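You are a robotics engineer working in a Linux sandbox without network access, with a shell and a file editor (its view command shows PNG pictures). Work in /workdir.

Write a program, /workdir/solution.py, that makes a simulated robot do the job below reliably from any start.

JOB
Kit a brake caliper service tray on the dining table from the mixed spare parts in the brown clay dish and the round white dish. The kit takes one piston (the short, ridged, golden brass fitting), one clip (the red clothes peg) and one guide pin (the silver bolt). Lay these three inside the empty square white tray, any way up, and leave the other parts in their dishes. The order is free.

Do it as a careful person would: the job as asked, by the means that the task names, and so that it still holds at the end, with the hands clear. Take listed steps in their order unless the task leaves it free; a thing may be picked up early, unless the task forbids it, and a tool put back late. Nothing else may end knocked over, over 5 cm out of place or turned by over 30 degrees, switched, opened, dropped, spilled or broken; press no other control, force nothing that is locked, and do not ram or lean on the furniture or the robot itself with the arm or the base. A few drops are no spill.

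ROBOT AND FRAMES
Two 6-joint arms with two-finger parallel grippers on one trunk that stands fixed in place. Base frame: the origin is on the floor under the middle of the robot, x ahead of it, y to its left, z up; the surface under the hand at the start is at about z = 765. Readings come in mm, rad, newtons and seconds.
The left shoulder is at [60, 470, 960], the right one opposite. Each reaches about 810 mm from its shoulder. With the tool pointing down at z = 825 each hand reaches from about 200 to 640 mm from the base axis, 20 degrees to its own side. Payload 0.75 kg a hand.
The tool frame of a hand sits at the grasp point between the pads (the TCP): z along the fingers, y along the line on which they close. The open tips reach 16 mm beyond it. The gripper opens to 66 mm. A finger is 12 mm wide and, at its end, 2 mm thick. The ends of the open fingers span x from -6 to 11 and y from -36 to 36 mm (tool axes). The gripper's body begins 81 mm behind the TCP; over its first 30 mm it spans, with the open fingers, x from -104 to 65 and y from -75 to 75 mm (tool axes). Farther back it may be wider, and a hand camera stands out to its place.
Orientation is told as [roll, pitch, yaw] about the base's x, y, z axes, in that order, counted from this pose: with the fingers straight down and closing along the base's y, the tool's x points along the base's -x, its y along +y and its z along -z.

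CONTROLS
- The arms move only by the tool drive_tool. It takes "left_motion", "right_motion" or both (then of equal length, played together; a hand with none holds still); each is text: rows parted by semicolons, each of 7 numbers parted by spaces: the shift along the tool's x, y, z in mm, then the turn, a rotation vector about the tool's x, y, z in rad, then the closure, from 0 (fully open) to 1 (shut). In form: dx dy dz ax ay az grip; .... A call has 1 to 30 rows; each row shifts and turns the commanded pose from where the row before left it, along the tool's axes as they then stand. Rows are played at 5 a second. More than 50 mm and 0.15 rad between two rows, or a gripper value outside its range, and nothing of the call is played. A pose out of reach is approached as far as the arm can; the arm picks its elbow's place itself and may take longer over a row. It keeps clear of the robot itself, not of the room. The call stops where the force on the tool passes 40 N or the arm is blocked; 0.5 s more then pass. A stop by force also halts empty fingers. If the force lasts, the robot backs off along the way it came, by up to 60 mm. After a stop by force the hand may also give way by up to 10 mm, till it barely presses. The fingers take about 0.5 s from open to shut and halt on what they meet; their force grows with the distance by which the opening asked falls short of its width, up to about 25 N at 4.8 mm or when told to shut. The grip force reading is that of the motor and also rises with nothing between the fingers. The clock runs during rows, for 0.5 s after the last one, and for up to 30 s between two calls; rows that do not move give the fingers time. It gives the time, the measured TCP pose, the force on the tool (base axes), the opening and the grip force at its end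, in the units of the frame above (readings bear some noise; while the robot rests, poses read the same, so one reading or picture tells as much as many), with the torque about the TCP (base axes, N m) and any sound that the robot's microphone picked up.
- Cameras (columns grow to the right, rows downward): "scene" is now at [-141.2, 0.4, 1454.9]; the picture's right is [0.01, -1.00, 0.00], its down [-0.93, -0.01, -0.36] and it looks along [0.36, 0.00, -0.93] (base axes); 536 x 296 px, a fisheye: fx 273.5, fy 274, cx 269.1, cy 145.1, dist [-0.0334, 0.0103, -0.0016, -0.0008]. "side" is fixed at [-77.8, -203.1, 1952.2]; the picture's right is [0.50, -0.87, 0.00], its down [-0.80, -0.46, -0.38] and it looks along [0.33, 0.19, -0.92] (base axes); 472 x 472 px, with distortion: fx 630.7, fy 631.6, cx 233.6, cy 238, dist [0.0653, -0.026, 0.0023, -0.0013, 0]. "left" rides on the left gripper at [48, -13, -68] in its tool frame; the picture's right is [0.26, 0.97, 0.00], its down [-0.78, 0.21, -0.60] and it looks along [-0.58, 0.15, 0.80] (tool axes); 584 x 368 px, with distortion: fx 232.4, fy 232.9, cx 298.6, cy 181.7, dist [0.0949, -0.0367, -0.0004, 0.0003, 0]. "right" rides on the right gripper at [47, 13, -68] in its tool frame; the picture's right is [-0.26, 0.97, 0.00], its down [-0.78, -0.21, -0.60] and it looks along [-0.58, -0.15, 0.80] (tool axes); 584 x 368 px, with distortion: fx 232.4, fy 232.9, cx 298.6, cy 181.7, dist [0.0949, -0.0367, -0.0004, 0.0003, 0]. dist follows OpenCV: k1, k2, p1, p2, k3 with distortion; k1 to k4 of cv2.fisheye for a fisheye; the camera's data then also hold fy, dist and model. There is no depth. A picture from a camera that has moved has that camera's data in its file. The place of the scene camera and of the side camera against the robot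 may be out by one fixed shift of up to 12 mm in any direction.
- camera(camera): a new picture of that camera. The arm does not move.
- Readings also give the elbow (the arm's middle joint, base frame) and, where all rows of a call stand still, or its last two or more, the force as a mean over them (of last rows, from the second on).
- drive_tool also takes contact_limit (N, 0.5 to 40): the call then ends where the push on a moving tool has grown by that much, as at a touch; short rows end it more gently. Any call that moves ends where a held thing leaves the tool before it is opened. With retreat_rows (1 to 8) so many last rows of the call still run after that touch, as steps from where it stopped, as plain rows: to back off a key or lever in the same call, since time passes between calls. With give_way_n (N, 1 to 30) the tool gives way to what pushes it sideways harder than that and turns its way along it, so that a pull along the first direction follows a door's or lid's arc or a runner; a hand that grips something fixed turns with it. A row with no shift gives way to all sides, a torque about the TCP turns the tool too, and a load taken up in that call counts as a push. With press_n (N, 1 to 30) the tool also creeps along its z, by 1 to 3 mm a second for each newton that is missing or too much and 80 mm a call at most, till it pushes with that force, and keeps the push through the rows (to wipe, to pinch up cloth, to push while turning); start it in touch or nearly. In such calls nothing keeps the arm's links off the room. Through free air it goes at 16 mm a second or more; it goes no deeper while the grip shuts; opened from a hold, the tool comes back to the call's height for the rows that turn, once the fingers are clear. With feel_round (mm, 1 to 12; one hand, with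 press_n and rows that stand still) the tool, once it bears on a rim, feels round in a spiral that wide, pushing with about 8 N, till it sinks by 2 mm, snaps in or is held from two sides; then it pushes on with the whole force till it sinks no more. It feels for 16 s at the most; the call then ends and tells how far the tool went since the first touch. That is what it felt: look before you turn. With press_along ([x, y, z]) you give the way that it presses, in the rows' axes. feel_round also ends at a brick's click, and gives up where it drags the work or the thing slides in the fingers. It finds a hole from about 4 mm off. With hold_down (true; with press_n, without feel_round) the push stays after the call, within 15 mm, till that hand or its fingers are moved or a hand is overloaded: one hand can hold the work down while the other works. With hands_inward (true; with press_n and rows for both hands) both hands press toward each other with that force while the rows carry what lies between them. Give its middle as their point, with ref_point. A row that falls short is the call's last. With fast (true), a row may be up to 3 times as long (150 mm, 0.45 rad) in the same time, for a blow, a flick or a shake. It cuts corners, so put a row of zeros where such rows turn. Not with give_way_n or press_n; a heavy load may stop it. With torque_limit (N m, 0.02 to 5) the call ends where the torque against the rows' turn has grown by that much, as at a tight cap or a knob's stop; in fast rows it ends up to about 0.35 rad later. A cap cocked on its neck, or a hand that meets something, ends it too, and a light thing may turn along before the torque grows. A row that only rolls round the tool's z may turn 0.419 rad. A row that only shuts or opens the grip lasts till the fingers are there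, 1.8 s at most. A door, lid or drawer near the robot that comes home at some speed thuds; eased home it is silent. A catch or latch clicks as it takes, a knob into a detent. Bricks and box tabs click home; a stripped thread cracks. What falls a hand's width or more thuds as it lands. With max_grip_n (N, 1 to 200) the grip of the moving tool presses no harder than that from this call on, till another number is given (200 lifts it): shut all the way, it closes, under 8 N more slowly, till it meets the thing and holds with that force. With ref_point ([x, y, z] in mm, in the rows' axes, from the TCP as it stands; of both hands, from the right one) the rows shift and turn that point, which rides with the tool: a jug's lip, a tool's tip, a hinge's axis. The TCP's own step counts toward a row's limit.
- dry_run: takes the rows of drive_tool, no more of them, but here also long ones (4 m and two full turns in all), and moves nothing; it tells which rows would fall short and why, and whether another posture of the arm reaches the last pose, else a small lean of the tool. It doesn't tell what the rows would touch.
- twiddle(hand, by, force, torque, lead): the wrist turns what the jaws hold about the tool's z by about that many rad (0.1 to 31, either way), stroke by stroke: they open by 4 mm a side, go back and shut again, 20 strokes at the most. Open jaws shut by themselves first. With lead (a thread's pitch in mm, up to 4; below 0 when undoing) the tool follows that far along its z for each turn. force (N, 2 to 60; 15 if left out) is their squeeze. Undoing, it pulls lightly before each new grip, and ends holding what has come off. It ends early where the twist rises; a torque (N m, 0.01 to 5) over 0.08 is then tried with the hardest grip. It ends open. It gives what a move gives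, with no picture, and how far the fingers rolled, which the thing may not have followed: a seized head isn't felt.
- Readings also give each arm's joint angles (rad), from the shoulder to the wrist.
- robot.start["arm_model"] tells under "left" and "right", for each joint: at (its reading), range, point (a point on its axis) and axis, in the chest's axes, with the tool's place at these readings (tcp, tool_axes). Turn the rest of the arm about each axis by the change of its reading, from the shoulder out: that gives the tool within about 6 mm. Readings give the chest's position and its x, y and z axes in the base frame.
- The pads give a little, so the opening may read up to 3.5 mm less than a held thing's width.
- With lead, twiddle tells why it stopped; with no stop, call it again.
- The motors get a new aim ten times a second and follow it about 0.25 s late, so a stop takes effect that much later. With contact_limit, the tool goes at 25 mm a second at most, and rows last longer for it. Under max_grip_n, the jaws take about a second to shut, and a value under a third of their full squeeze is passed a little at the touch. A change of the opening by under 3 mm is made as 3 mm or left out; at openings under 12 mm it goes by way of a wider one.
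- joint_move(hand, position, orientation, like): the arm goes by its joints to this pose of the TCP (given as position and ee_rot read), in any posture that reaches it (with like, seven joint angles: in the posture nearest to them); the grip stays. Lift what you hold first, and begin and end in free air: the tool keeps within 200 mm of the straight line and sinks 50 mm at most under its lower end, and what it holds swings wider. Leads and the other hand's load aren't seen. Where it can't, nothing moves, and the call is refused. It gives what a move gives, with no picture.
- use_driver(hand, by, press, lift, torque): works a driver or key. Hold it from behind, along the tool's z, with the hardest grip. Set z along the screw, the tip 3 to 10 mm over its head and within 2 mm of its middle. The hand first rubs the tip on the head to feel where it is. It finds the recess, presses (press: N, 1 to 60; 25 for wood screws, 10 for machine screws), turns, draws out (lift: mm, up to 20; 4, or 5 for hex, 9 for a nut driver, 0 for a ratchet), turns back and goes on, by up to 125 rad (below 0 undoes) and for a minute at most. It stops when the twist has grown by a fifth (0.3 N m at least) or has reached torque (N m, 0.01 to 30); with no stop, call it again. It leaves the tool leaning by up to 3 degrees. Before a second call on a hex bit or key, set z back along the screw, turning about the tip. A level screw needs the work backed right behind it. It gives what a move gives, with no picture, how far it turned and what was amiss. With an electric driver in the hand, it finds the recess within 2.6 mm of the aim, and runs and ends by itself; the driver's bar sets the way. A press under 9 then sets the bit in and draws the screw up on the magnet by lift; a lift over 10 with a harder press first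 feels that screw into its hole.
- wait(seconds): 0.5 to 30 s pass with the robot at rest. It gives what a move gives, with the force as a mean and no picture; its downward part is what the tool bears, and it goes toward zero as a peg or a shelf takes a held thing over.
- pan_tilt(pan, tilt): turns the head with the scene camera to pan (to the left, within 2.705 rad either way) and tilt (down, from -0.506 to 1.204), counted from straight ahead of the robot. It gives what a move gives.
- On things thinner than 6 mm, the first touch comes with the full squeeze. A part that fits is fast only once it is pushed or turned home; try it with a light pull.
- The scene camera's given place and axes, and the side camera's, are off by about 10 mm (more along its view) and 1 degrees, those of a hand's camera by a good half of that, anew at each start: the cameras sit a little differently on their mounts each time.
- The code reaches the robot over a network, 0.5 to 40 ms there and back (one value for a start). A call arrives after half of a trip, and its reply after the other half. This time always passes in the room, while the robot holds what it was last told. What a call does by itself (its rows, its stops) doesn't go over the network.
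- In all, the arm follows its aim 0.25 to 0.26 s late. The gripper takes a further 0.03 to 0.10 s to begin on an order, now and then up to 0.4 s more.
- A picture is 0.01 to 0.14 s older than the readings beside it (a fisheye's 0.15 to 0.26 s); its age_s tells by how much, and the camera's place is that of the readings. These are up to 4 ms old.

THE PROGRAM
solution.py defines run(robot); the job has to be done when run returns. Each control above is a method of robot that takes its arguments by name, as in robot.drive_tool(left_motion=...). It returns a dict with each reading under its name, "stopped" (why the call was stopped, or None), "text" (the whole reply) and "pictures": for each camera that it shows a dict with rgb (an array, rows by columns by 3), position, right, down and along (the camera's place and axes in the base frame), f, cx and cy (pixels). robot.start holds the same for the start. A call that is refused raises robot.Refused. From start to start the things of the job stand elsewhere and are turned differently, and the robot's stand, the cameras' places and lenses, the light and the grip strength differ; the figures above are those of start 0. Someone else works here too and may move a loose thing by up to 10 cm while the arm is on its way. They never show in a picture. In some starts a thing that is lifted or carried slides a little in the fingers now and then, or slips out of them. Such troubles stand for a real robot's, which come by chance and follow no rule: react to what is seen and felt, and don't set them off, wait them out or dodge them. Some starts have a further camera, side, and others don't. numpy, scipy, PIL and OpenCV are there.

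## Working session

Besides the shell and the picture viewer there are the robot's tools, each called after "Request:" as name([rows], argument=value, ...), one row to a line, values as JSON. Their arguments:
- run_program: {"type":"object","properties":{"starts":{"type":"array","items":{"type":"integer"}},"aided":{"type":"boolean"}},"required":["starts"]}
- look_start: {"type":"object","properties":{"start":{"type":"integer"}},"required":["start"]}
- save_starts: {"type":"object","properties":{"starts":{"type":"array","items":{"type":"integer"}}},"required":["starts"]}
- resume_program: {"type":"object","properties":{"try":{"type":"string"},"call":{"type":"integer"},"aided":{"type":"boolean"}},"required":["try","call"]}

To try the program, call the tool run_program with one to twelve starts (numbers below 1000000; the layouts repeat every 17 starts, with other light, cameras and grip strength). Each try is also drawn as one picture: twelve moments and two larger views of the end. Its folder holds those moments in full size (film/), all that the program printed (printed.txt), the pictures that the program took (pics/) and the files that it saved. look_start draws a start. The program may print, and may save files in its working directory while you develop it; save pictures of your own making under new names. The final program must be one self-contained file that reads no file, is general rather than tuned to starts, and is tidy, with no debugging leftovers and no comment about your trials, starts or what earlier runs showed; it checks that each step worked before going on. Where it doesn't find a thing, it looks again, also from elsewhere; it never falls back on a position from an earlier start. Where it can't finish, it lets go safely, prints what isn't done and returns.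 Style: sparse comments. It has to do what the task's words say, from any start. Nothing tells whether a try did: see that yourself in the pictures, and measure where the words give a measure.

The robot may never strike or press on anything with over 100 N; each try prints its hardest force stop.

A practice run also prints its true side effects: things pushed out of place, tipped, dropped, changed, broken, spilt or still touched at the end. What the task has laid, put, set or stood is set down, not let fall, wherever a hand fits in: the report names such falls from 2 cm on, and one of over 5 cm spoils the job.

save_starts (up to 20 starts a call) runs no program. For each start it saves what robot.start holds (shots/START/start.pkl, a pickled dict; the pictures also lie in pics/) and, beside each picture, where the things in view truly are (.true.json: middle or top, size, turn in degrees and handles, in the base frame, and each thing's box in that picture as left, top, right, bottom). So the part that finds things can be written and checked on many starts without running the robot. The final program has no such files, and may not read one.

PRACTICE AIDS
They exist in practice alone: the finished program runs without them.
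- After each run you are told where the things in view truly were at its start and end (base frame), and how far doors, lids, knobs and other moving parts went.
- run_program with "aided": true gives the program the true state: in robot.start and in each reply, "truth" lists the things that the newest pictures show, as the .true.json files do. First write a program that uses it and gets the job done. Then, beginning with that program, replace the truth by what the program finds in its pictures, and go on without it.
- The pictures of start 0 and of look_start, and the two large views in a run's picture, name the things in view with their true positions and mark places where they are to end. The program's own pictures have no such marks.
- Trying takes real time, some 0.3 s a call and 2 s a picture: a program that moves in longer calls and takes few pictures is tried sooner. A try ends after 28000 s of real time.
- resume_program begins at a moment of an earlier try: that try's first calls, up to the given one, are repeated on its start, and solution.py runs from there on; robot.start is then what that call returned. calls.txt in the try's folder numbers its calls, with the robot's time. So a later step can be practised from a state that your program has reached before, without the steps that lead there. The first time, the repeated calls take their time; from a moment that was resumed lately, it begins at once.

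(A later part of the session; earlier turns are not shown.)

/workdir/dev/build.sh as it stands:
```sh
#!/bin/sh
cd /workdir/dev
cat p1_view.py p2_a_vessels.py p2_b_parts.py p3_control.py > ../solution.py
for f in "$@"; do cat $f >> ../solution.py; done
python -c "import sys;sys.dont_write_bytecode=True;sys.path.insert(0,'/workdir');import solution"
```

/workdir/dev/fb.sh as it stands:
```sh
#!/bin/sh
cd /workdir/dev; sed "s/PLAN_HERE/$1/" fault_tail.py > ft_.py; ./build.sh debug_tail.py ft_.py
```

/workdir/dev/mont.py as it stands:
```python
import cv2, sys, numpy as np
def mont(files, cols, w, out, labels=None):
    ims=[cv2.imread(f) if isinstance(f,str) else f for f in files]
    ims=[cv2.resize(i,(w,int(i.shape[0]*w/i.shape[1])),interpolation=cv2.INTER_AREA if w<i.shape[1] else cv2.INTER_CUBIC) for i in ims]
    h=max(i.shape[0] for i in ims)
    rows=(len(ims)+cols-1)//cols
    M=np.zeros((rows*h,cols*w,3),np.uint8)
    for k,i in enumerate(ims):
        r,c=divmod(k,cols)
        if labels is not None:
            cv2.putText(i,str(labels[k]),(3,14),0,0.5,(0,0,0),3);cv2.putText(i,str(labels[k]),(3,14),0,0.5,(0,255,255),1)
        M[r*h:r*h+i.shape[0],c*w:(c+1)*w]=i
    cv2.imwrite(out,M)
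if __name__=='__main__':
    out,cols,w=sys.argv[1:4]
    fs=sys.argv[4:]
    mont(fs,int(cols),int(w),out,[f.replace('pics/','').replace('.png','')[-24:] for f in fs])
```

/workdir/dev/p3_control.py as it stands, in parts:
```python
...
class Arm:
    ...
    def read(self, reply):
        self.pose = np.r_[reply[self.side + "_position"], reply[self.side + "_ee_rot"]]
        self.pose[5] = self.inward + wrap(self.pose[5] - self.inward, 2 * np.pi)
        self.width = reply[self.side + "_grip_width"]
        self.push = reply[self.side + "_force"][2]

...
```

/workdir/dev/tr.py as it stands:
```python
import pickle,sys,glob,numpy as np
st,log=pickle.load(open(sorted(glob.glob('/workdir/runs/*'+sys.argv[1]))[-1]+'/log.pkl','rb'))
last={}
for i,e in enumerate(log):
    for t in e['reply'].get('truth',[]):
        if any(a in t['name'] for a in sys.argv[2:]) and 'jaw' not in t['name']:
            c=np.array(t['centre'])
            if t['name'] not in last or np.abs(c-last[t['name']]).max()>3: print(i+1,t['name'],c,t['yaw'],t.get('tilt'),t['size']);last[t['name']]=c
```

Request:
run_program(starts=[204,205,206,207,208,209,210,211,212])

```text
start 204: the program ran to its end; ended at 165 s after 131 calls; force stops 0; side effects: none; picture: runs/015_start204/film.png
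truly, at the start (base frame, mm): hose coupling middle [385.0, 180.0, 782.0], turned -90.0 degrees; enamel tray middle [362.0, -14.0, 777.0], turned -7.0 degrees; coach bolt middle [405.0, -220.0, 777.0], turned -90.0 degrees; clay casserole dish middle [410.0, 180.0, 787.0], turned -90.0 degrees; battery cell middle [440.0, 180.0, 778.0], turned -90.0 degrees; hex nut middle [373.0, -260.0, 774.0], turned -90.0 degrees; basil plant middle [592.0, -173.0, 943.0], turned -82.0 degrees; clothes peg jaw middle [340.0, -225.0, 781.0], turned to -0.0 degrees (shut 0.0, open 11.0); saucer dish middle [370.0, -220.0, 777.0], turned -90.0 degrees; plant saucer middle [595.0, -175.0, 774.0], turned -82.0 degrees
truly, at the end (base frame, mm): hose coupling middle [402.0, -2.0, 781.0], turned -97.0 degrees; enamel tray middle [363.0, -13.0, 776.0], turned -7.0 degrees; clothes peg middle [319.0, -22.0, 774.0], turned -99.0 degrees; coach bolt middle [355.0, -30.0, 778.0], turned -98.0 degrees; hex nut middle [373.0, -260.0, 774.0], turned -90.0 degrees; saucer dish middle [369.0, -221.0, 777.0], turned -90.0 degrees; clay casserole dish middle [409.0, 180.0, 787.0], turned -91.0 degrees; battery cell middle [438.0, 179.0, 778.0], turned -91.0 degrees; basil plant middle [592.0, -173.0, 943.0], turned -82.0 degrees
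truly, parts that move: clothes peg jaw turns from 0 (shut) to 11 (open) degrees: -0 at the start, -0 to -0 on the way, -0 at the end
The piston, the clip and the guide pin lie in the tray.

start 205: the program ran to its end; ended at 178 s after 137 calls; force stops 0; side effects: none; picture: runs/015_start205/film.png
truly, at the start (base frame, mm): hose coupling middle [547.0, 250.0, 782.0], turned -90.0 degrees; enamel tray middle [530.0, 62.0, 776.0], turned 93.0 degrees; clothes peg middle [502.0, -150.0, 773.0], turned -90.0 degrees; coach bolt middle [567.0, -150.0, 777.0], turned -90.0 degrees; clothes peg jaw middle [502.0, -155.0, 781.0], turned to -0.0 degrees (shut 0.0, open 11.0); saucer dish middle [532.0, -150.0, 777.0], turned -90.0 degrees; clay casserole dish middle [572.0, 250.0, 787.0], turned -90.0 degrees; hex nut middle [535.0, -190.0, 774.0], turned -90.0 degrees; battery cell middle [602.0, 250.0, 778.0], turned -90.0 degrees
truly, at the end (base frame, mm): hose coupling middle [575.0, 75.0, 781.0], turned -86.0 degrees; enamel tray middle [530.0, 62.0, 776.0], turned 92.0 degrees; clothes peg middle [495.0, 56.0, 773.0], turned -91.0 degrees; coach bolt middle [533.0, 60.0, 777.0], turned -93.0 degrees; clay casserole dish middle [573.0, 249.0, 787.0], turned -90.0 degrees; hex nut middle [535.0, -190.0, 774.0], turned -90.0 degrees; battery cell middle [603.0, 249.0, 778.0], turned -90.0 degrees
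truly, parts that move: clothes peg jaw turns from 0 (shut) to 11 (open) degrees: -0 at the start, -0 to -0 on the way, -0 at the end
The piston, the clip and the guide pin lie in the tray.

start 206: the program ran to its end; ended at 166 s after 138 calls; force stops 0; side effects: none; picture: runs/015_start206/film.png
truly, at the start (base frame, mm): hose coupling middle [385.0, 286.0, 782.0], turned -90.0 degrees; enamel tray middle [363.0, 90.0, 776.0], turned -174.0 degrees; clothes peg middle [340.0, -114.0, 773.0], turned -90.0 degrees; coach bolt middle [405.0, -114.0, 777.0], turned -90.0 degrees; hex nut middle [373.0, -154.0, 774.0], turned -90.0 degrees; clothes peg jaw middle [340.0, -119.0, 781.0], turned to -0.0 degrees (shut 0.0, open 11.0); saucer dish middle [370.0, -114.0, 777.0], turned -90.0 degrees; basil plant middle [592.0, -66.0, 943.0], turned -82.0 degrees; clay casserole dish middle [410.0, 286.0, 787.0], turned -90.0 degrees; battery cell middle [440.0, 286.0, 778.0], turned -90.0 degrees; plant saucer middle [595.0, -68.0, 774.0], turned -82.0 degrees
truly, at the end (base frame, mm): hose coupling middle [401.0, 109.0, 781.0], turned -84.0 degrees; enamel tray middle [363.0, 90.0, 776.0], turned -173.0 degrees; clothes peg middle [321.0, 103.0, 773.0], turned -82.0 degrees; coach bolt middle [361.0, 87.0, 777.0], turned -82.0 degrees; clay casserole dish middle [410.0, 286.0, 787.0], turned -90.0 degrees; battery cell middle [440.0, 286.0, 778.0], turned -90.0 degrees; hex nut middle [373.0, -155.0, 774.0], turned -90.0 degrees; saucer dish middle [370.0, -115.0, 777.0], turned -90.0 degrees; clothes peg jaw middle [321.0, 97.0, 781.0], turned to -0.0 degrees (shut 0.0, open 11.0)
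truly, parts that move: clothes peg jaw turns from 0 (shut) to 11 (open) degrees: -0 at the start, -0 to -0 on the way, -0 at the end
The piston, the clip and the guide pin lie in the tray.

start 207: the program ran to its end; ended at 164 s after 135 calls; force stops 0; side effects: none; picture: runs/015_start207/film.png
truly, at the start (base frame, mm): hose coupling middle [434.0, 250.0, 782.0], turned -90.0 degrees; enamel tray middle [419.0, 50.0, 776.0], turned -90.0 degrees; clothes peg middle [389.0, -150.0, 773.0], turned -90.0 degrees; coach bolt middle [454.0, -150.0, 777.0], turned -90.0 degrees; clothes peg jaw middle [389.0, -155.0, 781.0], turned to -0.0 degrees (shut 0.0, open 11.0); saucer dish middle [419.0, -150.0, 777.0], turned -90.0 degrees; hex nut middle [422.0, -190.0, 774.0], turned -90.0 degrees; clay casserole dish middle [459.0, 250.0, 787.0], turned -90.0 degrees; battery cell middle [489.0, 250.0, 778.0], turned -90.0 degrees; basil plant middle [641.0, -103.0, 943.0], turned -82.0 degrees
truly, at the end (base frame, mm): hose coupling middle [459.0, 66.0, 781.0], turned -89.0 degrees; enamel tray middle [416.0, 48.0, 776.0], turned -89.0 degrees; clothes peg middle [375.0, 56.0, 773.0], turned -89.0 degrees; coach bolt middle [411.0, 53.0, 777.0], turned -88.0 degrees; clay casserole dish middle [458.0, 250.0, 787.0], turned -90.0 degrees; battery cell middle [488.0, 250.0, 778.0], turned -90.0 degrees; hex nut middle [422.0, -192.0, 774.0], turned -90.0 degrees; saucer dish middle [420.0, -152.0, 777.0], turned -90.0 degrees
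truly, parts that move: clothes peg jaw turns from 0 (shut) to 11 (open) degrees: -0 at the start, -0 to -0 on the way, -0 at the end
The piston, the clip and the guide pin lie in the tray.

start 208: the program ran to its end; ended at 152 s after 124 calls; force stops 0; side effects: none; picture: runs/015_start208/film.png
truly, at the start (base frame, mm): hose coupling middle [385.0, 347.0, 782.0], turned -90.0 degrees; enamel tray middle [370.0, 147.0, 776.0], turned -90.0 degrees; clothes peg middle [340.0, -53.0, 773.0], turned -90.0 degrees; coach bolt middle [405.0, -53.0, 777.0], turned -90.0 degrees; clothes peg jaw middle [340.0, -58.0, 781.0], turned to -0.0 degrees (shut 0.0, open 11.0); saucer dish middle [370.0, -53.0, 777.0], turned -90.0 degrees; hex nut middle [373.0, -93.0, 774.0], turned -90.0 degrees; clay casserole dish middle [410.0, 347.0, 787.0], turned -90.0 degrees; battery cell middle [440.0, 347.0, 778.0], turned -90.0 degrees; basil plant middle [592.0, -5.0, 943.0], turned -82.0 degrees; plant saucer middle [595.0, -7.0, 774.0], turned -82.0 degrees; woven tablecloth middle [703.0, 277.0, 717.0], its own corners [[128.0, 974.0, 464.0], [230.0, -577.0, 532.0], [1236.0, -541.0, 530.0], [1203.0, 1015.0, 472.0]], 63% lying open
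truly, at the end (base frame, mm): hose coupling middle [412.0, 158.0, 781.0], turned -89.0 degrees; enamel tray middle [370.0, 146.0, 776.0], turned -90.0 degrees; clothes peg middle [329.0, 154.0, 773.0], turned -90.0 degrees; coach bolt middle [367.0, 155.0, 777.0], turned -89.0 degrees; clay casserole dish middle [410.0, 348.0, 787.0], turned -90.0 degrees; battery cell middle [440.0, 347.0, 778.0], turned -90.0 degrees; clothes peg jaw middle [329.0, 149.0, 781.0], turned to -0.0 degrees (shut 0.0, open 11.0); hex nut middle [373.0, -93.0, 774.0], turned -90.0 degrees
truly, parts that move: clothes peg jaw turns from 0 (shut) to 11 (open) degrees: -0 at the start, -0 to -0 on the way, -0 at the end
The piston, the clip and the guide pin lie in the tray.

start 209: the program ran to its end; ended at 149 s after 124 calls; force stops 0; side effects: none; picture: runs/015_start209/film.png
truly, at the start (base frame, mm): hose coupling middle [385.0, 380.0, 782.0], turned -90.0 degrees; enamel tray middle [370.0, 180.0, 776.0], turned -90.0 degrees; clothes peg middle [340.0, -20.0, 773.0], turned -90.0 degrees; coach bolt middle [405.0, -20.0, 777.0], turned -90.0 degrees; clothes peg jaw middle [340.0, -25.0, 781.0], turned to -0.0 degrees (shut 0.0, open 11.0); saucer dish middle [370.0, -20.0, 777.0], turned -90.0 degrees; hex nut middle [373.0, -60.0, 774.0], turned -90.0 degrees; basil plant middle [592.0, 27.0, 943.0], turned -82.0 degrees; clay casserole dish middle [410.0, 380.0, 787.0], turned -90.0 degrees; battery cell middle [440.0, 380.0, 778.0], turned -90.0 degrees; plant saucer middle [595.0, 25.0, 774.0], turned -82.0 degrees
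truly, at the end (base frame, mm): hose coupling middle [404.0, 182.0, 781.0], turned -90.0 degrees; enamel tray middle [370.0, 180.0, 776.0], turned -90.0 degrees; clothes peg middle [319.0, 176.0, 773.0], turned -87.0 degrees; coach bolt middle [359.0, 175.0, 777.0], turned -89.0 degrees; clay casserole dish middle [407.0, 381.0, 787.0], turned -90.0 degrees; battery cell middle [437.0, 381.0, 778.0], turned -90.0 degrees; clothes peg jaw middle [319.0, 171.0, 781.0], turned to -0.0 degrees (shut 0.0, open 11.0)
truly, parts that move: clothes peg jaw turns from 0 (shut) to 11 (open) degrees: -0 at the start, -0 to -0 on the way, -0 at the end
The piston, the clip and the guide pin lie in the tray.

start 210: the program ran to its end; ended at 161 s after 127 calls; force stops 0; side effects: none; picture: runs/015_start210/film.png
truly, at the start (base frame, mm): hose coupling middle [385.0, 283.0, 782.0], turned -90.0 degrees; enamel tray middle [370.0, 83.0, 776.0], turned -90.0 degrees; clothes peg middle [340.0, -117.0, 773.0], turned -90.0 degrees; coach bolt middle [405.0, -117.0, 777.0], turned -90.0 degrees; clothes peg jaw middle [340.0, -122.0, 781.0], turned to -0.0 degrees (shut 0.0, open 11.0); saucer dish middle [370.0, -117.0, 777.0], turned -90.0 degrees; hex nut middle [373.0, -157.0, 774.0], turned -90.0 degrees; basil plant middle [592.0, -70.0, 943.0], turned -82.0 degrees; plant saucer middle [595.0, -72.0, 774.0], turned -82.0 degrees; clay casserole dish middle [410.0, 283.0, 787.0], turned -90.0 degrees; battery cell middle [440.0, 283.0, 778.0], turned -90.0 degrees
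truly, at the end (base frame, mm): hose coupling middle [413.0, 89.0, 781.0], turned -88.0 degrees; enamel tray middle [370.0, 83.0, 776.0], turned -90.0 degrees; clothes peg middle [321.0, 61.0, 773.0], turned -91.0 degrees; coach bolt middle [365.0, 62.0, 777.0], turned -91.0 degrees; clay casserole dish middle [410.0, 283.0, 787.0], turned -90.0 degrees; battery cell middle [440.0, 283.0, 778.0], turned -90.0 degrees; hex nut middle [373.0, -158.0, 774.0], turned -90.0 degrees; saucer dish middle [370.0, -118.0, 777.0], turned -90.0 degrees
truly, parts that move: clothes peg jaw turns from 0 (shut) to 11 (open) degrees: -0 at the start, -0 to -0 on the way, -0 at the end
The piston, the clip and the guide pin lie in the tray.

start 211: the program ran to its end; ended at 166 s after 127 calls; force stops 0; side effects: none; picture: runs/015_start211/film.png
truly, at the start (base frame, mm): hose coupling middle [385.0, 127.0, 782.0], turned -90.0 degrees; enamel tray middle [370.0, -73.0, 776.0], turned -90.0 degrees; clothes peg middle [340.0, -273.0, 773.0], turned -90.0 degrees; coach bolt middle [405.0, -273.0, 777.0], turned -90.0 degrees; clay casserole dish middle [410.0, 127.0, 787.0], turned -90.0 degrees; battery cell middle [440.0, 127.0, 778.0], turned -90.0 degrees; basil plant middle [592.0, -226.0, 943.0], turned -82.0 degrees; hex nut middle [373.0, -313.0, 774.0], turned -90.0 degrees; saucer dish middle [370.0, -273.0, 777.0], turned -90.0 degrees; clothes peg jaw middle [340.0, -278.0, 781.0], turned to -0.0 degrees (shut 0.0, open 11.0); plant saucer middle [595.0, -228.0, 774.0], turned -82.0 degrees
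truly, at the end (base frame, mm): hose coupling middle [416.0, -55.0, 781.0], turned -90.0 degrees; enamel tray middle [371.0, -72.0, 776.0], turned -90.0 degrees; clothes peg middle [333.0, -81.0, 773.0], turned -89.0 degrees; coach bolt middle [371.0, -80.0, 777.0], turned -89.0 degrees; hex nut middle [373.0, -314.0, 774.0], turned -90.0 degrees; saucer dish middle [370.0, -274.0, 777.0], turned -90.0 degrees; basil plant middle [592.0, -226.0, 943.0], turned -82.0 degrees; clay casserole dish middle [408.0, 129.0, 787.0], turned -91.0 degrees; battery cell middle [437.0, 129.0, 778.0], turned -91.0 degrees; clothes peg jaw middle [333.0, -86.0, 781.0], turned to -0.0 degrees (shut 0.0, open 11.0)
truly, parts that move: clothes peg jaw turns from 0 (shut) to 11 (open) degrees: -0 at the start, -0 to -0 on the way, -0 at the end
The piston, the clip and the guide pin lie in the tray.

start 212: the program ran to its end; ended at 148 s after 123 calls; force stops 0; side effects: none; picture: runs/015_start212/film.png
truly, at the start (base frame, mm): hose coupling middle [385.0, 389.0, 782.0], turned -90.0 degrees; enamel tray middle [370.0, 189.0, 776.0], turned -90.0 degrees; clothes peg middle [340.0, -11.0, 773.0], turned -90.0 degrees; coach bolt middle [405.0, -11.0, 777.0], turned -90.0 degrees; clothes peg jaw middle [340.0, -16.0, 781.0], turned to -0.0 degrees (shut 0.0, open 11.0); saucer dish middle [370.0, -11.0, 777.0], turned -90.0 degrees; hex nut middle [373.0, -51.0, 774.0], turned -90.0 degrees; clay casserole dish middle [410.0, 389.0, 787.0], turned -90.0 degrees; battery cell middle [440.0, 389.0, 778.0], turned -90.0 degrees; basil plant middle [592.0, 37.0, 943.0], turned -82.0 degrees; plant saucer middle [595.0, 35.0, 774.0], turned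 -82.0 degrees; woven tablecloth middle [703.0, 277.0, 717.0], its own corners [[128.0, 974.0, 464.0], [230.0, -577.0, 532.0], [1236.0, -541.0, 530.0], [1203.0, 1015.0, 472.0]], 63% lying open
truly, at the end (base frame, mm): hose coupling middle [412.0, 211.0, 781.0], turned -88.0 degrees; enamel tray middle [370.0, 189.0, 776.0], turned -90.0 degrees; clothes peg middle [331.0, 192.0, 773.0], turned -87.0 degrees; coach bolt middle [369.0, 201.0, 777.0], turned -87.0 degrees; clay casserole dish middle [410.0, 389.0, 787.0], turned -90.0 degrees; battery cell middle [440.0, 389.0, 778.0], turned -90.0 degrees; clothes peg jaw middle [331.0, 187.0, 781.0], turned to -0.0 degrees (shut 0.0, open 11.0)
truly, parts that move: clothes peg jaw turns from 0 (shut) to 11 (open) degrees: -0 at the start, -0 to -0 on the way, -0 at the end
The piston, the clip and the guide pin lie in the tray.
```

```bash
cd /workdir/dev; ./fb.sh "{'seed':1,('pick','piston'):('clay dish',100,80),('pick','guide pin'):('white dish',-110,70),('lay','clip'):('tray',180,60)}"; python at.py clip 11:207:335,-209 2>&1 | tail -5; cat at.py
```

```text
# usage: at.py part run:call:x,y ...   (call = number in notes.txt)
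exec(open('/workdir/dev/data.py').read())
part=[p for p in PARTS if sys.argv[1] in p.name][0]
ims=[];lab=[];C={}
for a in sys.argv[2:]:
    r,i,xy=a.split(':');d=sorted(glob.glob('/workdir/runs/*_start'+r))[-1];xy=np.array(eval(xy),float)
    if d not in C: C[d]=load(d)
    v=[v for v in C[d] if v.i<int(i) and v.cam in('left','right')][-1]
    I,ok=v.plan(Grid(xy,130,1),FLOOR+.6*part.height)
    ims.append(np.hstack([cv2.resize(bgr(v.rgb),(414,261)),bgr(I,ok)[::-1,::-1],bgr(np.dstack([part.looks(I)*255]*3),ok)[::-1,::-1]]));lab.append(a)
mont(ims,min(2,len(ims)),936,'m.png',lab)
```

Request:
run_program(starts=[3,0,6], aided=true)

```text
start 3: the program ran to its end; ended at 315 s after 245 calls; force stops 1, the hardest at 40 N; side effects: clay dish was pushed out of place; orange tray was pushed out of place; saucer dish was pushed out of place; picture: runs/016_start3/film.png
truly, at the start (base frame, mm): hose coupling middle [434.0, 250.0, 782.0], turned -90.0 degrees; enamel tray middle [419.0, 50.0, 776.0], turned -90.0 degrees; clothes peg middle [389.0, -150.0, 773.0], turned -90.0 degrees; coach bolt middle [454.0, -150.0, 777.0], turned -90.0 degrees; clothes peg jaw middle [389.0, -155.0, 781.0], turned to -0.0 degrees (shut 0.0, open 11.0); saucer dish middle [419.0, -150.0, 777.0], turned -90.0 degrees; hex nut middle [422.0, -190.0, 774.0], turned -90.0 degrees; basil plant middle [641.0, -103.0, 943.0], turned -82.0 degrees; clay casserole dish middle [459.0, 250.0, 787.0], turned -90.0 degrees; battery cell middle [489.0, 250.0, 778.0], turned -90.0 degrees; plant saucer middle [644.0, -105.0, 774.0], turned -82.0 degrees
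truly, at the end (base frame, mm): hose coupling middle [389.0, 64.0, 781.0], turned -86.0 degrees; enamel tray middle [358.0, 53.0, 776.0], turned -89.0 degrees; clothes peg middle [320.0, 54.0, 776.0], turned -92.0 degrees; coach bolt middle [352.0, 50.0, 777.0], turned -91.0 degrees; clay casserole dish middle [439.0, 319.0, 787.0], turned -93.0 degrees; battery cell middle [465.0, 318.0, 778.0], turned -95.0 degrees; saucer dish middle [400.0, -198.0, 777.0], turned -77.0 degrees; hex nut middle [438.0, -211.0, 774.0], turned -57.0 degrees
truly, parts that move: clothes peg jaw turns from 0 (shut) to 11 (open) degrees: -0 at the start, -0 to -0 on the way, -0 at the end
26 FAULT moved clay dish -> ([439.0, 319.0, 787.0], -94.0, 0)
SETBACK 28 approach it was lost from view
57 FAULT moved white dish -> ([384.0, -208.0, 777.0], -81.0, 0)
SETBACK 74 pick the fingers did not close on it
SETBACK 92 pick the fingers met something above it
SETBACK 186 inspect_tray the arm was stopped (stopped in row 2 (right hand): the force on the tool passed its limit
214 FAULT moved tray -> ([361.0, 54.0, 776.0], -89.0, 0)
The piston, the clip and the guide pin lie in the tray.

start 0: the program ran to its end; ended at 274 s after 210 calls; force stops 0; side effects: clay dish was pushed out of place; picture: runs/016_start0/film.png
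truly, at the start (base frame, mm): hose coupling middle [385.0, 180.0, 782.0], turned -90.0 degrees; enamel tray middle [362.0, -14.0, 777.0], turned -7.0 degrees; clothes peg middle [340.0, -220.0, 773.0], turned -90.0 degrees; coach bolt middle [405.0, -220.0, 777.0], turned -90.0 degrees; hex nut middle [373.0, -260.0, 774.0], turned -90.0 degrees; clothes peg jaw middle [340.0, -225.0, 781.0], turned to -0.0 degrees (shut 0.0, open 11.0); saucer dish middle [370.0, -220.0, 777.0], turned -90.0 degrees; basil plant middle [592.0, -173.0, 943.0], turned -82.0 degrees; plant saucer middle [595.0, -175.0, 774.0], turned -82.0 degrees; clay casserole dish middle [410.0, 180.0, 787.0], turned -90.0 degrees; battery cell middle [440.0, 180.0, 778.0], turned -90.0 degrees
truly, at the end (base frame, mm): hose coupling middle [406.0, -6.0, 781.0], turned -102.0 degrees; enamel tray middle [362.0, -14.0, 777.0], turned -8.0 degrees; clothes peg middle [330.0, -23.0, 774.0], turned -98.0 degrees; coach bolt middle [368.0, -25.0, 778.0], turned -99.0 degrees; clay casserole dish middle [392.0, 249.0, 787.0], turned -96.0 degrees; hex nut middle [380.0, -243.0, 774.0], turned -65.0 degrees; battery cell middle [423.0, 246.0, 778.0], turned -96.0 degrees; saucer dish middle [363.0, -201.0, 777.0], turned -60.0 degrees; basil plant middle [592.0, -173.0, 943.0], turned -82.0 degrees
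truly, parts that move: clothes peg jaw turns from 0 (shut) to 11 (open) degrees: -0 at the start, -0 to -0 on the way, -0 at the end
26 FAULT moved clay dish -> ([393.0, 249.0, 787.0], -96.0, 0)
SETBACK 28 approach it was lost from view
57 FAULT moved white dish -> ([365.0, -200.0, 777.0], -61.0, 0)
SETBACK 61 approach it was lost from view
94 FAULT moved tray -> ([362.0, -14.0, 777.0], -7.0, 1)
The piston, the clip and the guide pin lie in the tray.

start 6: the program ran to its end; ended at 354 s after 276 calls; force stops 0; side effects: orange tray was pushed out of place; clay dish was pushed out of place; saucer dish was pushed out of place; picture: runs/016_start6/film.png
truly, at the start (base frame, mm): hose coupling middle [385.0, 283.0, 782.0], turned -90.0 degrees; enamel tray middle [370.0, 83.0, 776.0], turned -90.0 degrees; clothes peg middle [340.0, -117.0, 773.0], turned -90.0 degrees; coach bolt middle [405.0, -117.0, 777.0], turned -90.0 degrees; clay casserole dish middle [410.0, 283.0, 787.0], turned -90.0 degrees; battery cell middle [440.0, 283.0, 778.0], turned -90.0 degrees; clothes peg jaw middle [340.0, -122.0, 781.0], turned to -0.0 degrees (shut 0.0, open 11.0); saucer dish middle [370.0, -117.0, 777.0], turned -90.0 degrees; hex nut middle [373.0, -157.0, 774.0], turned -90.0 degrees; basil plant middle [592.0, -70.0, 943.0], turned -82.0 degrees; woven tablecloth middle [703.0, 277.0, 717.0], its own corners [[128.0, 974.0, 464.0], [230.0, -577.0, 532.0], [1236.0, -541.0, 530.0], [1203.0, 1015.0, 472.0]], 63% lying open; plant saucer middle [595.0, -72.0, 774.0], turned -82.0 degrees
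truly, at the end (base frame, mm): hose coupling middle [362.0, 135.0, 781.0], turned -81.0 degrees; enamel tray middle [316.0, 109.0, 776.0], turned -83.0 degrees; clothes peg middle [270.0, 77.0, 773.0], turned -86.0 degrees; coach bolt middle [315.0, 89.0, 777.0], turned -82.0 degrees; clay casserole dish middle [383.0, 391.0, 787.0], turned -61.0 degrees; battery cell middle [406.0, 414.0, 778.0], turned -51.0 degrees; hex nut middle [339.0, -95.0, 774.0], turned -7.0 degrees; clothes peg jaw middle [270.0, 72.0, 781.0], turned to -0.0 degrees (shut 0.0, open 11.0); saucer dish middle [329.0, -77.0, 777.0], turned -26.0 degrees
truly, parts that move: clothes peg jaw turns from 0 (shut) to 11 (open) degrees: -0 at the start, -0 to -0 on the way, -0 at the end
26 FAULT moved clay dish -> ([383.0, 391.0, 787.0], -61.0, 0)
SETBACK 28 approach it was lost from view
58 FAULT moved white dish -> ([329.0, -81.0, 778.0], -27.0, 1)
SETBACK 60 approach it was lost from view
SETBACK 84 pick the fingers did not close on it
SETBACK 169 pick the fingers did not close on it
207 FAULT moved tray -> ([316.0, 109.0, 776.0], -83.0, 0)
The piston, the clip and the guide pin lie in the tray.
```

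```bash
cd /workdir/dev; cat n.sh; ./n.sh 016_start3 57 112 | cut -c1-190
```

```text
#!/bin/sh
# n.sh run from to
awk -v a=$2 -v b=$3 '$1>=a && $1<=b' /workdir/runs/*$1/notes.txt | grep -v 'follow_tray() -> False\|resting_level\|choose_arm.*False\|clear_hand' | sed 's/  */ /g;s/ f77[01]//g;s/ rows at//' | cut -c1-170
57 right 5 [ 399. -208.6 973.4 -0.5 -0.5 90.2] bias [ 3.4 1.1 -2.9] F [-14.7, -10.3, -4.5] w 66.1
57 FAULT moved white dish -> ([384.0, -208.0, 777.0], -81.0, 0)
57 plan_grip(guide pin <448,-141 88d s0.83> {tray:<420,64 0d s0.62> white dish:<412,-138 0d s0.84>}) -> G[0. 0.] ends=False o32 l770.5 
58 right 4 [ 433.4 -171.4 897.8 -6.6 -10.7 88.5] bias [ 0.3 -2.1 -9.9] F [2.4, 1.9, 7.1] w 66.1
59 find_part( guide pin <448,-141 88d s0.83> 30) -> <435,-129 -40d s0.20> 
60 right 8 [ 449.8 -145.9 823.6 -6.5 -8. 140. ] bias [ 2. -0.1 -4.9] F [-16.5, -12.6, 0.6] w 42.0
61 find_part( guide pin <448,-140 -40d s0.20> 22) -> <427,-124 -37d s0.30> 
61 approach( guide pin <448,-141 88d s0.83> 32) -> (<448,-140 -37d s0.30> [ 446.4 -140.8 782.7 -6. -8. 143.1]) 
62 right 2 [ 446.8 -142.2 816.1 -6.2 -8. 143.1] bias [ 1.6 1.4 -5.4] F [-10.2, -8.7, 4.2] w 31.8
63 right 2 [ 447.9 -140.9 808.1 -6.5 -8. 143.1] bias [ 0.3 1.1 -7.4] F [-11.7, -9.5, 6.4] w 32.2
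64 right 2 [ 450.8 -138.5 803.9 -7.4 -7.8 143.2] bias [ -3.6 -1.2 -13.2] F [0.2, -0.6, 9.8] w 31.8
65 right 2 [ 450.6 -137.6 799.9 -8. -7.6 143.4] bias [ -6.5 -3.7 -15.8] F [6.7, 4.3, 9.4] w 31.5
66 right 1 [ 447. -139.2 793.6 -8. -7.7 143.5] bias [ -5.8 -4.3 -13.5] F [10.7, 6.9, 8.5] w 31.1
67 right 1 [ 447.8 -138.9 792.6 -8.3 -7.6 143.6] bias [ -7. -5.7 -14.8] F [12.8, 8.7, 9.4] w 31.1
68 right 1 [ 447.4 -138.8 791.8 -8.5 -7.5 143.8] bias [ -7.5 -7.1 -15.3] F [18.0, 13.8, 10.5] w 30.8
68 lower(right [ 446.4 -140.8 791.3 -6. -8. 143.1]) -> 0.5 
69 right 1 [ 445.6 -141.3 790.1 -7.9 -7.7 143.6] bias [ -5.7 -4.6 -13.6] F [4.9, 4.3, 8.7] w 0.0
70 right 1 [ 445.1 -140.8 790.8 -8. -7.7 143.7] bias [ -5.2 -5.1 -14.3] F [0.1, -0.8, 9.1] w 11.2
71 right 2 [ 443.3 -141.7 795.8 -6.4 -8.1 143.5] bias [ 1.1 -0.3 -3.3] F [-11.9, -8.2, 0.8] w 11.9
72 right 2 [ 439.6 -145. 805.1 -4.5 -8.6 143.2] bias [ 4.8 3. 13.4] F [-2.9, -2.0, -8.1] w 11.9
73 right 2 [ 438.7 -146.1 817.2 -4. -8.7 143.2] bias [ 5.7 4.1 18. ] F [-2.7, -0.9, -9.7] w 11.9
74 right 1 [ 439. -145.9 821.5 -4. -8.7 143.2] bias [ 5.4 3.9 18.3] F [-2.1, -1.3, -10.2] w 11.9
74 pick( guide pin <448,-141 88d s0.83>) !! the fingers did not close on it
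74 transfer( guide pin) !! the fingers did not close on it
75 right 4 [ 439.9 -145. 867.4 -4. -8.8 143.2] bias [ 4.5 3. 17.9] F [-2.6, -0.1, -9.9] w 11.9
76 find_vessel( tray [427.5 67.5] 125) -> <430,68 3d s0.77> 
76 find_vessel( tray [427.5 67.5] 4) -> <430,68 3d s0.77> 
77 right 8 [399.8 4.7 896.1 -2.2 -10.4 90.5] bias [ 0.8 2.8 -4.4] F [-17.8, -24.0, -3.7] w 65.8
79 right 5 [388.5 -47.6 980.3 0.7 -6.9 89.9] bias [ 0.1 -1.8 16.5] F [12.4, 16.1, -0.8] w 65.8
80 find_vessel( tray [422.2 65. ] 70) -> <417,70 -3d s0.98> 
80 find_vessel( tray [422.2 65. ] 70) -> <412,72 -3d s0.89> 
81 find_vessel( tray [427.5 67.5] 125) -> <430,68 0d s0.75> 
81 find_vessel( tray [427.5 67.5] 4) -> <430,68 0d s0.75> 
81 inspect_tray( (130 240)) -> None <421,68 -3d s0.00>{}
82 right 6 [ 384.5 -200.3 962.6 1.1 0.4 90. ] bias [ 0.4 -2.2 7.9] F [16.1, 14.2, 1.9] w 65.8
83 find_vessel( tray [412.2 72.5] 50) -> <417,62 -3d s0.65> 
83 find_vessel( white dish [ 412.5 -137.5] 110) -> <382,-192 0d s0.91> 
83 find_part( clip <412,-138 0d s0.00> 130) -> <397,-170 -47d s0.94> 
83 search( clip) -> <397,-170 -47d s0.94> 
83 plan_grip(clip <397,-170 -47d s0.94> {tray:<417,62 -3d s0.65> white dish:<382,-192 0d s0.91>}) -> G[ 0. -0.] ends=False o30 l770.5 
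84 right 8 [ 407.8 -193.2 898.9 -4.8 -6. 133. ] bias [-0.1 -0.9 -8.6] F [0.5, 1.3, 6.1] w 65.8
85 find_part( clip <397,-170 -47d s0.94> 30) -> <401,-172 -47d s0.86> 
86 right 6 [ 406.8 -176.1 829. -5.2 -6. 133.3] bias [-3.1 -0.9 -9. ] F [4.1, 2.4, 6.2] w 39.9
87 find_part( clip <401,-172 -47d s0.86> 22) -> <403,-177 -47d s0.77> 
87 approach( clip <397,-170 -47d s0.94> 30) -> (<403,-177 -47d s0.77> [ 401.2 -176.8 782.7 -4. -6. 132.7]) 
88 right 2 [ 401.1 -176.8 820.3 -5.1 -6.2 133.1] bias [-3. -0.9 -8.3] F [4.3, 2.0, 6.8] w 29.7
89 right 2 [ 401.1 -176.2 810.6 -5.1 -6.2 132.9] bias [-2.9 -1.5 -8.6] F [4.1, 3.0, 6.8] w 29.7
90 right 2 [ 401.1 -175.8 801.7 -5.1 -6.2 132.9] bias [-2.8 -2.3 -9.7] F [2.9, 1.9, 8.4] w 29.7
91 right 1 [ 402.8 -174.4 801.3 -5.7 -6.2 132.9] bias [ -4.4 -4.4 -14.2] F [2.5, 2.2, 13.7] w 29.4
92 right 1 [ 402.3 -174.9 801.2 -5.5 -6.2 132.9] bias [-3.9 -3.9 -6.9] F [5.6, 4.5, 5.0] w 29.7
92 lower(right [ 401.2 -176.8 790.8 -4. -6. 132.7]) -> 10.4 
92 pick( clip <397,-170 -47d s0.94>) !! the fingers met something above it
92 transfer( clip) !! the fingers met something above it
93 right 5 [ 393. -181.9 846.2 -2.3 -6.7 132.7] bias [ 5.4 3.1 13.9] F [-1.6, -1.4, -9.5] w 29.7
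94 right 2 [ 392.8 -182. 866.5 -2.4 -6.6 132.7] bias [ 5.6 3.2 14.4] F [-1.8, -1.2, -9.2] w 29.7
95 find_vessel( tray [427.5 67.5] 125) -> <428,68 3d s0.75> 
95 find_vessel( tray [427.5 67.5] 4) -> <428,68 3d s0.75> 
96 right 7 [397.2 7.5 895.3 -2.2 -10.3 90.4] bias [ 1.9 3.2 -3.6] F [-17.7, -23.4, -2.9] w 65.8
98 right 5 [388. -43.8 982.2 0.4 -7.1 89.8] bias [-0.9 -2.4 14.6] F [18.6, 23.8, 4.3] w 65.8
99 find_vessel( tray [420.8 68.2] 70) -> <418,68 -3d s0.94> 
99 find_vessel( tray [420.8 68.2] 70) -> <413,71 -3d s0.96> 
100 find_vessel( tray [427.5 67.5] 125) -> <428,68 3d s0.76> 
100 find_vessel( tray [427.5 67.5] 4) -> <428,68 3d s0.76> 
100 inspect_tray( (130 240)) -> None <422,66 -3d s0.00>{}
101 right 18 [ 282. -458.9 998.4 0.2 -1.1 90.3] bias [-2. -1.1 1.6] F [14.6, 1.7, 2.0] w 65.8
101 park(right) -> None 
102 find_vessel( tray [427.5 67.5] 125) -> <428,68 3d s0.77> 
102 find_vessel( tray [427.5 67.5] 4) -> <428,68 3d s0.77> 
103 left 12 [ 386.5 151.1 1012.8 0.2 -0.5 -89.7] bias [ 1.6 -2.8 -2.3] F [-11.9, 11.9, -5.6] w 66.1
105 left 5 [403.2 104.6 904.1 -0.2 -0.1 -89.7] bias [ 1.4 -2.5 -3.6] F [-11.2, 13.3, 0.1] w 66.1
106 find_vessel( tray [421.8 66.5] 70) -> <412,49 0d s1.07> 
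106 find_vessel( tray [421.8 66.5] 70) -> <409,46 0d s1.11> 
107 find_vessel( tray [427.5 67.5] 125) -> <428,70 3d s0.69> 
107 find_vessel( tray [427.5 67.5] 4) -> <428,70 3d s0.69> 
107 inspect_tray( (240 130)) -> None <414,51 0d s0.00>{}
107 choose_arm( piston <428,242 90d s0.00> 8) -> True 
108 left 8 [401.4 303.3 963.1 -0.8 0. -89.8] bias [-1.1 3.5 7.4] F [14.9, -7.6, -2.4] w 66.1
109 find_vessel( tray [409.2 46.5] 50) -> <412,42 0d s0.95> 
109 find_vessel( clay dish [452.5 245. ] 110) -> <432,315 0d s0.68> 
109 find_part( piston <428,242 0d s0.00> 130) -> <409,317 85d s0.76> 
109 search( piston) -> <409,317 85d s0.76> 
109 plan_grip(piston <409,317 85d s0.76> {tray:<412,42 0d s0.95> clay dish:<432,315 0d s0.68>}) -> G[0. 0.] ends=False o40 l770.5 
110 left 3 [401.3 326.2 899.6 4.5 -1.1 -94.7] bias [-0.1 3.4 -7.4] F [0.9, -1.3, 6.0] w 66.1
111 find_part( piston <409,317 85d s0.76> 30) -> <412,318 86d s0.82> 
112 left 6 [412.4 322.5 828.3 4.6 -1. -94.3] bias [-1.4 2.6 -7.2] F [1.8, -1.5, 5.8] w 50.0
```

```bash
cd /workdir/dev; python tr.py 016_start3 "coach bolt" "saucer dish" "clothes peg" "hex nut"| cut -c1-220 | head -50
```

```text
1 clothes peg [ 389. -150.  773.] -90.0 0 [72.0, 11.0, 6.0]
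1 coach bolt [ 454. -150.  777.] -90.0 0 [46.0, 14.0, 14.0]
1 saucer dish [ 419. -150.  777.] -90.0 0 [170.0, 170.0, 22.0]
1 hex nut [ 422. -190.  774.] -90.0 0 [18.0, 18.0, 8.0]
52 clothes peg [ 383. -150.  773.] -91.0 0 [72.0, 11.0, 6.0]
52 coach bolt [ 446. -149.  777.] -90.0 0 [46.0, 14.0, 14.0]
52 saucer dish [ 414. -149.  777.] -89.0 0 [170.0, 170.0, 22.0]
52 hex nut [ 415. -190.  774.] -89.0 0 [18.0, 18.0, 8.0]
53 clothes peg [ 358. -209.  773.] -88.0 0 [72.0, 11.0, 6.0]
53 coach bolt [ 421. -205.  777.] -87.0 0 [46.0, 14.0, 14.0]
53 saucer dish [ 389. -206.  777.] -86.0 0 [170.0, 170.0, 22.0]
53 hex nut [ 393. -246.  774.] -86.0 0 [18.0, 18.0, 8.0]
55 clothes peg [ 353. -212.  773.] -83.0 0 [72.0, 11.0, 6.0]
55 coach bolt [ 416. -203.  777.] -83.0 0 [46.0, 14.0, 14.0]
55 saucer dish [ 384. -208.  777.] -81.0 0 [170.0, 170.0, 22.0]
64 clothes peg [ 356. -210.  785.] -83.0 10 [72.0, 11.0, 6.0]
64 saucer dish [ 387. -205.  784.] -81.0 10 [170.0, 170.0, 22.0]
64 hex nut [ 394. -245.  785.] -81.0 10 [18.0, 18.0, 8.0]
65 clothes peg [ 359. -211.  794.] -80.0 17 [72.0, 11.0, 6.0]
65 coach bolt [ 420. -200.  782.] -79.0 17 [46.0, 14.0, 14.0]
65 saucer dish [ 389. -205.  790.] -78.0 17 [170.0, 170.0, 22.0]
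65 hex nut [ 398. -244.  793.] -78.0 17 [18.0, 18.0, 8.0]
66 clothes peg [ 399. -183.  784.] -52.0 28 [72.0, 11.0, 6.0]
66 coach bolt [ 427. -191.  781.] -68.0 28 [46.0, 14.0, 14.0]
66 saucer dish [ 392. -202.  798.] -75.0 28 [170.0, 170.0, 22.0]
66 hex nut [ 424. -221.  790.] -71.0 28 [18.0, 18.0, 8.0]
67 hex nut [ 428. -219.  789.] -68.0 29 [18.0, 18.0, 8.0]
68 clothes peg [ 403. -183.  787.] -50.0 32 [72.0, 11.0, 6.0]
68 saucer dish [ 397. -203.  802.] -73.0 32 [170.0, 170.0, 22.0]
69 clothes peg [ 412. -172.  786.] -47.0 32 [72.0, 11.0, 6.0]
69 coach bolt [ 435. -173.  779.] -58.0 32 [46.0, 14.0, 14.0]
69 hex nut [ 442. -205.  784.] -55.0 32 [18.0, 18.0, 8.0]
69 saucer dish [ 404. -193.  802.] -72.0 32 [170.0, 170.0, 22.0]
70 clothes peg [ 408. -176.  785.] -46.0 32 [72.0, 11.0, 6.0]
70 coach bolt [ 431. -177.  779.] -57.0 32 [46.0, 14.0, 14.0]
70 saucer dish [ 400. -198.  801.] -72.0 32 [170.0, 170.0, 22.0]
71 clothes peg [ 404. -178.  780.] -46.0 20 [72.0, 11.0, 6.0]
71 hex nut [ 435. -211.  781.] -60.0 20 [18.0, 18.0, 8.0]
71 saucer dish [ 394. -201.  793.] -75.0 20 [170.0, 170.0, 22.0]
72 clothes peg [ 403. -180.  773.] -46.0 0 [72.0, 11.0, 6.0]
72 coach bolt [ 427. -180.  777.] -59.0 0 [46.0, 14.0, 14.0]
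72 hex nut [ 433. -212.  774.] -61.0 0 [18.0, 18.0, 8.0]
72 saucer dish [ 390. -205.  777.] -76.0 0 [170.0, 170.0, 22.0]
93 clothes peg [ 399. -182.  773.] -49.0 0 [72.0, 11.0, 6.0]
93 coach bolt [ 422. -184.  777.] -58.0 0 [46.0, 14.0, 14.0]
161 clothes peg [ 393. -188.  776.] -50.0 91 [72.0, 11.0, 6.0]
162 coach bolt [ 424. -180.  777.] -51.0 3 [46.0, 14.0, 14.0]
164 saucer dish [ 395. -203.  777.] -77.0 0 [170.0, 170.0, 22.0]
165 coach bolt [ 422. -182.  781.] -53.0 7 [46.0, 14.0, 14.0]
167 coach bolt [ 420. -185.  803.] -54.0 5 [46.0, 14.0, 14.0]
```

```bash
cd /workdir/dev; cat data.py; ls /workdir/runs | tr '\n' ' '; cat > aps.py <<'E'
import re,glob,sys,numpy as np
rows={}
for d in sorted(glob.glob(sys.argv[1])):
    try: L=open(d+'/notes.txt').read().split('\n')
    except: continue
    if any('FAULT' in l for l in L): continue
    for l in L:
        m=re.match(r'(\d+) find_part\( (.*?) <(-?\d+),(-?\d+) (-?\d+)d s(-?[\d.]+).*?> (30|22)\) -> <(-?\d+),(-?\d+) (-?\d+)d s(-?[\d.]+)',l)
        if m:
            g=m.groups();a=np.array(g[2:6],float);b=np.array(g[7:],float)
            rows.setdefault((g[1],g[6]),[]).append((b[3],a[3],b[0]-a[0],b[1]-a[1],(b[2]-a[2]+90)%180-90,d.split('/')[-1],g[0]))
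for k,v in sorted(rows.items()):
    v.sort();A=np.array([x[:5] for x in v])
    print(k,len(v),'score pct',np.percentile(A[:,0],[0,5,20,50]).round(2),'max dx,dy,dturn',np.abs(A[:,2:]).max(0))
    for x in v[:4]: print('    ',x[5],x[6],np.round(x[:5],2))
E
python aps.py '/workdir/runs/0*'
```

```text
import pickle,glob,os,sys,re,json
import numpy as np
sys.path.insert(0,'/workdir/dev')
from mont import mont
NS={}
for f in sorted(glob.glob('/workdir/dev/p[12]_*.py')): exec(compile(open(f).read(),f,'exec'),globals())
np.set_printoptions(suppress=True,linewidth=200,precision=2)
PARTS=kit()
def pose_of(r,h): return np.r_[r[h+'_position'],r[h+'_ee_rot']]
def load(d):
    st,LOG=pickle.load(open(d+'/log.pkl','rb'))
    out=[];s=d.split('/')[-1].replace('_start','_')
    T0={t['name']:t for t in st.get('truth',[])}
    for i,e in [(-1,dict(reply=st,state=st,tag='start',truth=LOG[5]['truth']))]+list(enumerate(LOG)):
        for c,p in e['reply'].get('pictures',{}).items():
            v=View(p,pose_of(e['state'],c),e['state'][c+'_grip_width']) if c in('left','right') else View(p)
            v.cam,v.tag,v.truth,v.run,v.i=c,e['tag'],e['truth'],s,i;v.label=f"{s} {i} {c} {v.tag}"
            out.append(v)
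    cf=d+'/mount.pkl'
    if not os.path.exists(cf):
        pickle.dump({h:mounting_error([v for v in out if v.cam==h and v.opening>65][:3]) for h in('left','right')},open(cf,'wb'))
    M=pickle.load(open(cf,'rb'))
    for v in out:
        if v.cam in M: v.remount(M[v.cam])
    return out
def shots():
    out=[]
    for d in sorted(glob.glob('/workdir/shots/*'),key=lambda d:int(d.split('/')[-1])):
        st=pickle.load(open(d+'/start.pkl','rb'));T={}
        for f in glob.glob(d+'/pics/*.true.json'):
            for t in json.load(open(f))['things']: T[t['name']]=t
        for c,p in st['pictures'].items():
            v=View(p,pose_of(st,c)) if c in('left','right') else View(p)
            if c in('left','right'):
                cf=f'{d}/mount_{c}.npy'
                if not os.path.exists(cf): np.save(cf,mounting_error([v]))
                v.remount(np.load(cf))
            v.cam,v.tag,v.truth,v.run,v.i=c,'shot',T,'s'+d.split('/')[-1],0;v.label=f"{v.run} {c} shot";out.append(v)
    return out
def views(pat,runs='00[35]*'):
    return [v for d in sorted(glob.glob('/workdir/runs/'+runs)) if os.path.exists(d+'/log.pkl') for v in load(d) if re.search(pat,v.label)]
def bgr(im,ok=None):
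    o=np.clip(im,0,255).astype(np.uint8)[...,::-1].copy()
    if ok is not None: o[~ok]=o[~ok]//3+np.array([60,0,0],np.uint8)
    return o
002_start0 003_start1 003_start7 003_start8 005_start10 005_start11 005_start12 005_start16 005_start18 005_start2 005_start25 005_start3 005_start4 005_start5 005_start6 005_start9 006_start100 006_start101 006_start102 007_start101 007_start103 007_start104 007_start105 007_start106 007_start107 007_start108 007_start109 008_start110 008_start111 008_start112 008_start113 008_start114 008_start115 008_start116 008_start117 009_start115 010_start1001 010_start123456 010_start2002 010_start3003 010_start4004 010_start50005 010_start60006 010_start654321 010_start70007 010_start777777 010_start800008 010_start900009 011_start0 011_start3 011_start5 011_start9 012_start0 012_start10 012_start3 012_start9 013_start0 013_start10 013_start9 014_start11 014_start16 014_start4 014_start9 015_start204 015_start205 015_start206 015_start207 015_start208 015_start209 015_start210 015_start211 015_start212 016_start0 016_start3 016_start6 ('clip', '22') 41 score pct [0.29 0.63 0.82 0.87] max dx,dy,dturn [6. 6. 1.]
     010_start50005 65 [ 0.29  0.55 -3.    0.   -1.  ]
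     015_start212 90 [ 0.62  0.68 -3.   -4.    0.  ]
     007_start106 86 [0.63 0.86 0.   4.   0.  ]
     010_start800008 90 [ 0.76  0.96  4.    6.   -1.  ]
('clip', '30') 41 score pct [0.55 0.83 0.9  0.96] max dx,dy,dturn [ 9. 11.  2.]
     010_start50005 63 [ 0.55  0.64 -5.   -7.   -1.  ]
     015_start212 88 [ 0.68  0.67 -3.   -8.   -1.  ]
     008_start110 64 [ 0.83  0.57 -3.   -9.    0.  ]
     007_start106 84 [ 0.86  0.81 -2.   -2.    0.  ]
('guide pin', '22') 42 score pct [0.18 0.4  0.61 0.74] max dx,dy,dturn [ 7. 16.  8.]
     010_start50005 51 [  0.18   0.66  -2.   -16.    -2.  ]
     008_start110 52 [  0.28   0.65  -3.   -11.    -3.  ]
     010_start50005 103 [ 0.39  0.4  -4.   -8.   -1.  ]
     010_start654321 52 [ 0.53  0.66 -4.   -5.   -1.  ]
('guide pin', '30') 42 score pct [0.4  0.56 0.66 0.76] max dx,dy,dturn [10.  9.  6.]
     010_start50005 101 [ 0.4   0.55 -6.   -4.    0.  ]
     010_start2002 58 [ 0.55  0.59  0.   -5.   -1.  ]
     010_start800008 49 [0.56 0.58 8.   1.   1.  ]
     008_start110 103 [ 0.59  0.68 -6.   -6.   -2.  ]
('piston', '22') 41 score pct [0.67 0.7  0.78 0.85] max dx,dy,dturn [ 9. 12.  6.]
     010_start70007 17 [ 0.67  0.74  2.    1.   -6.  ]
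     010_start1001 17 [ 0.68  0.68 -1.   -5.    5.  ]
     010_start800008 17 [0.7  0.58 4.   2.   4.  ]
     015_start209 17 [0.7 0.7 4.  6.  0. ]
('piston', '30') 41 score pct [0.58 0.7  0.83 0.86] max dx,dy,dturn [ 6. 18.  6.]
     010_start800008 15 [ 0.58  0.73 -5.   16.   -1.  ]
     010_start1001 15 [ 0.68  0.7  -1.   -9.    2.  ]
     015_start209 15 [ 0.7   0.82 -2.   14.    1.  ]
     010_start70007 15 [ 0.74  0.76 -1.   -5.    6.  ]
```

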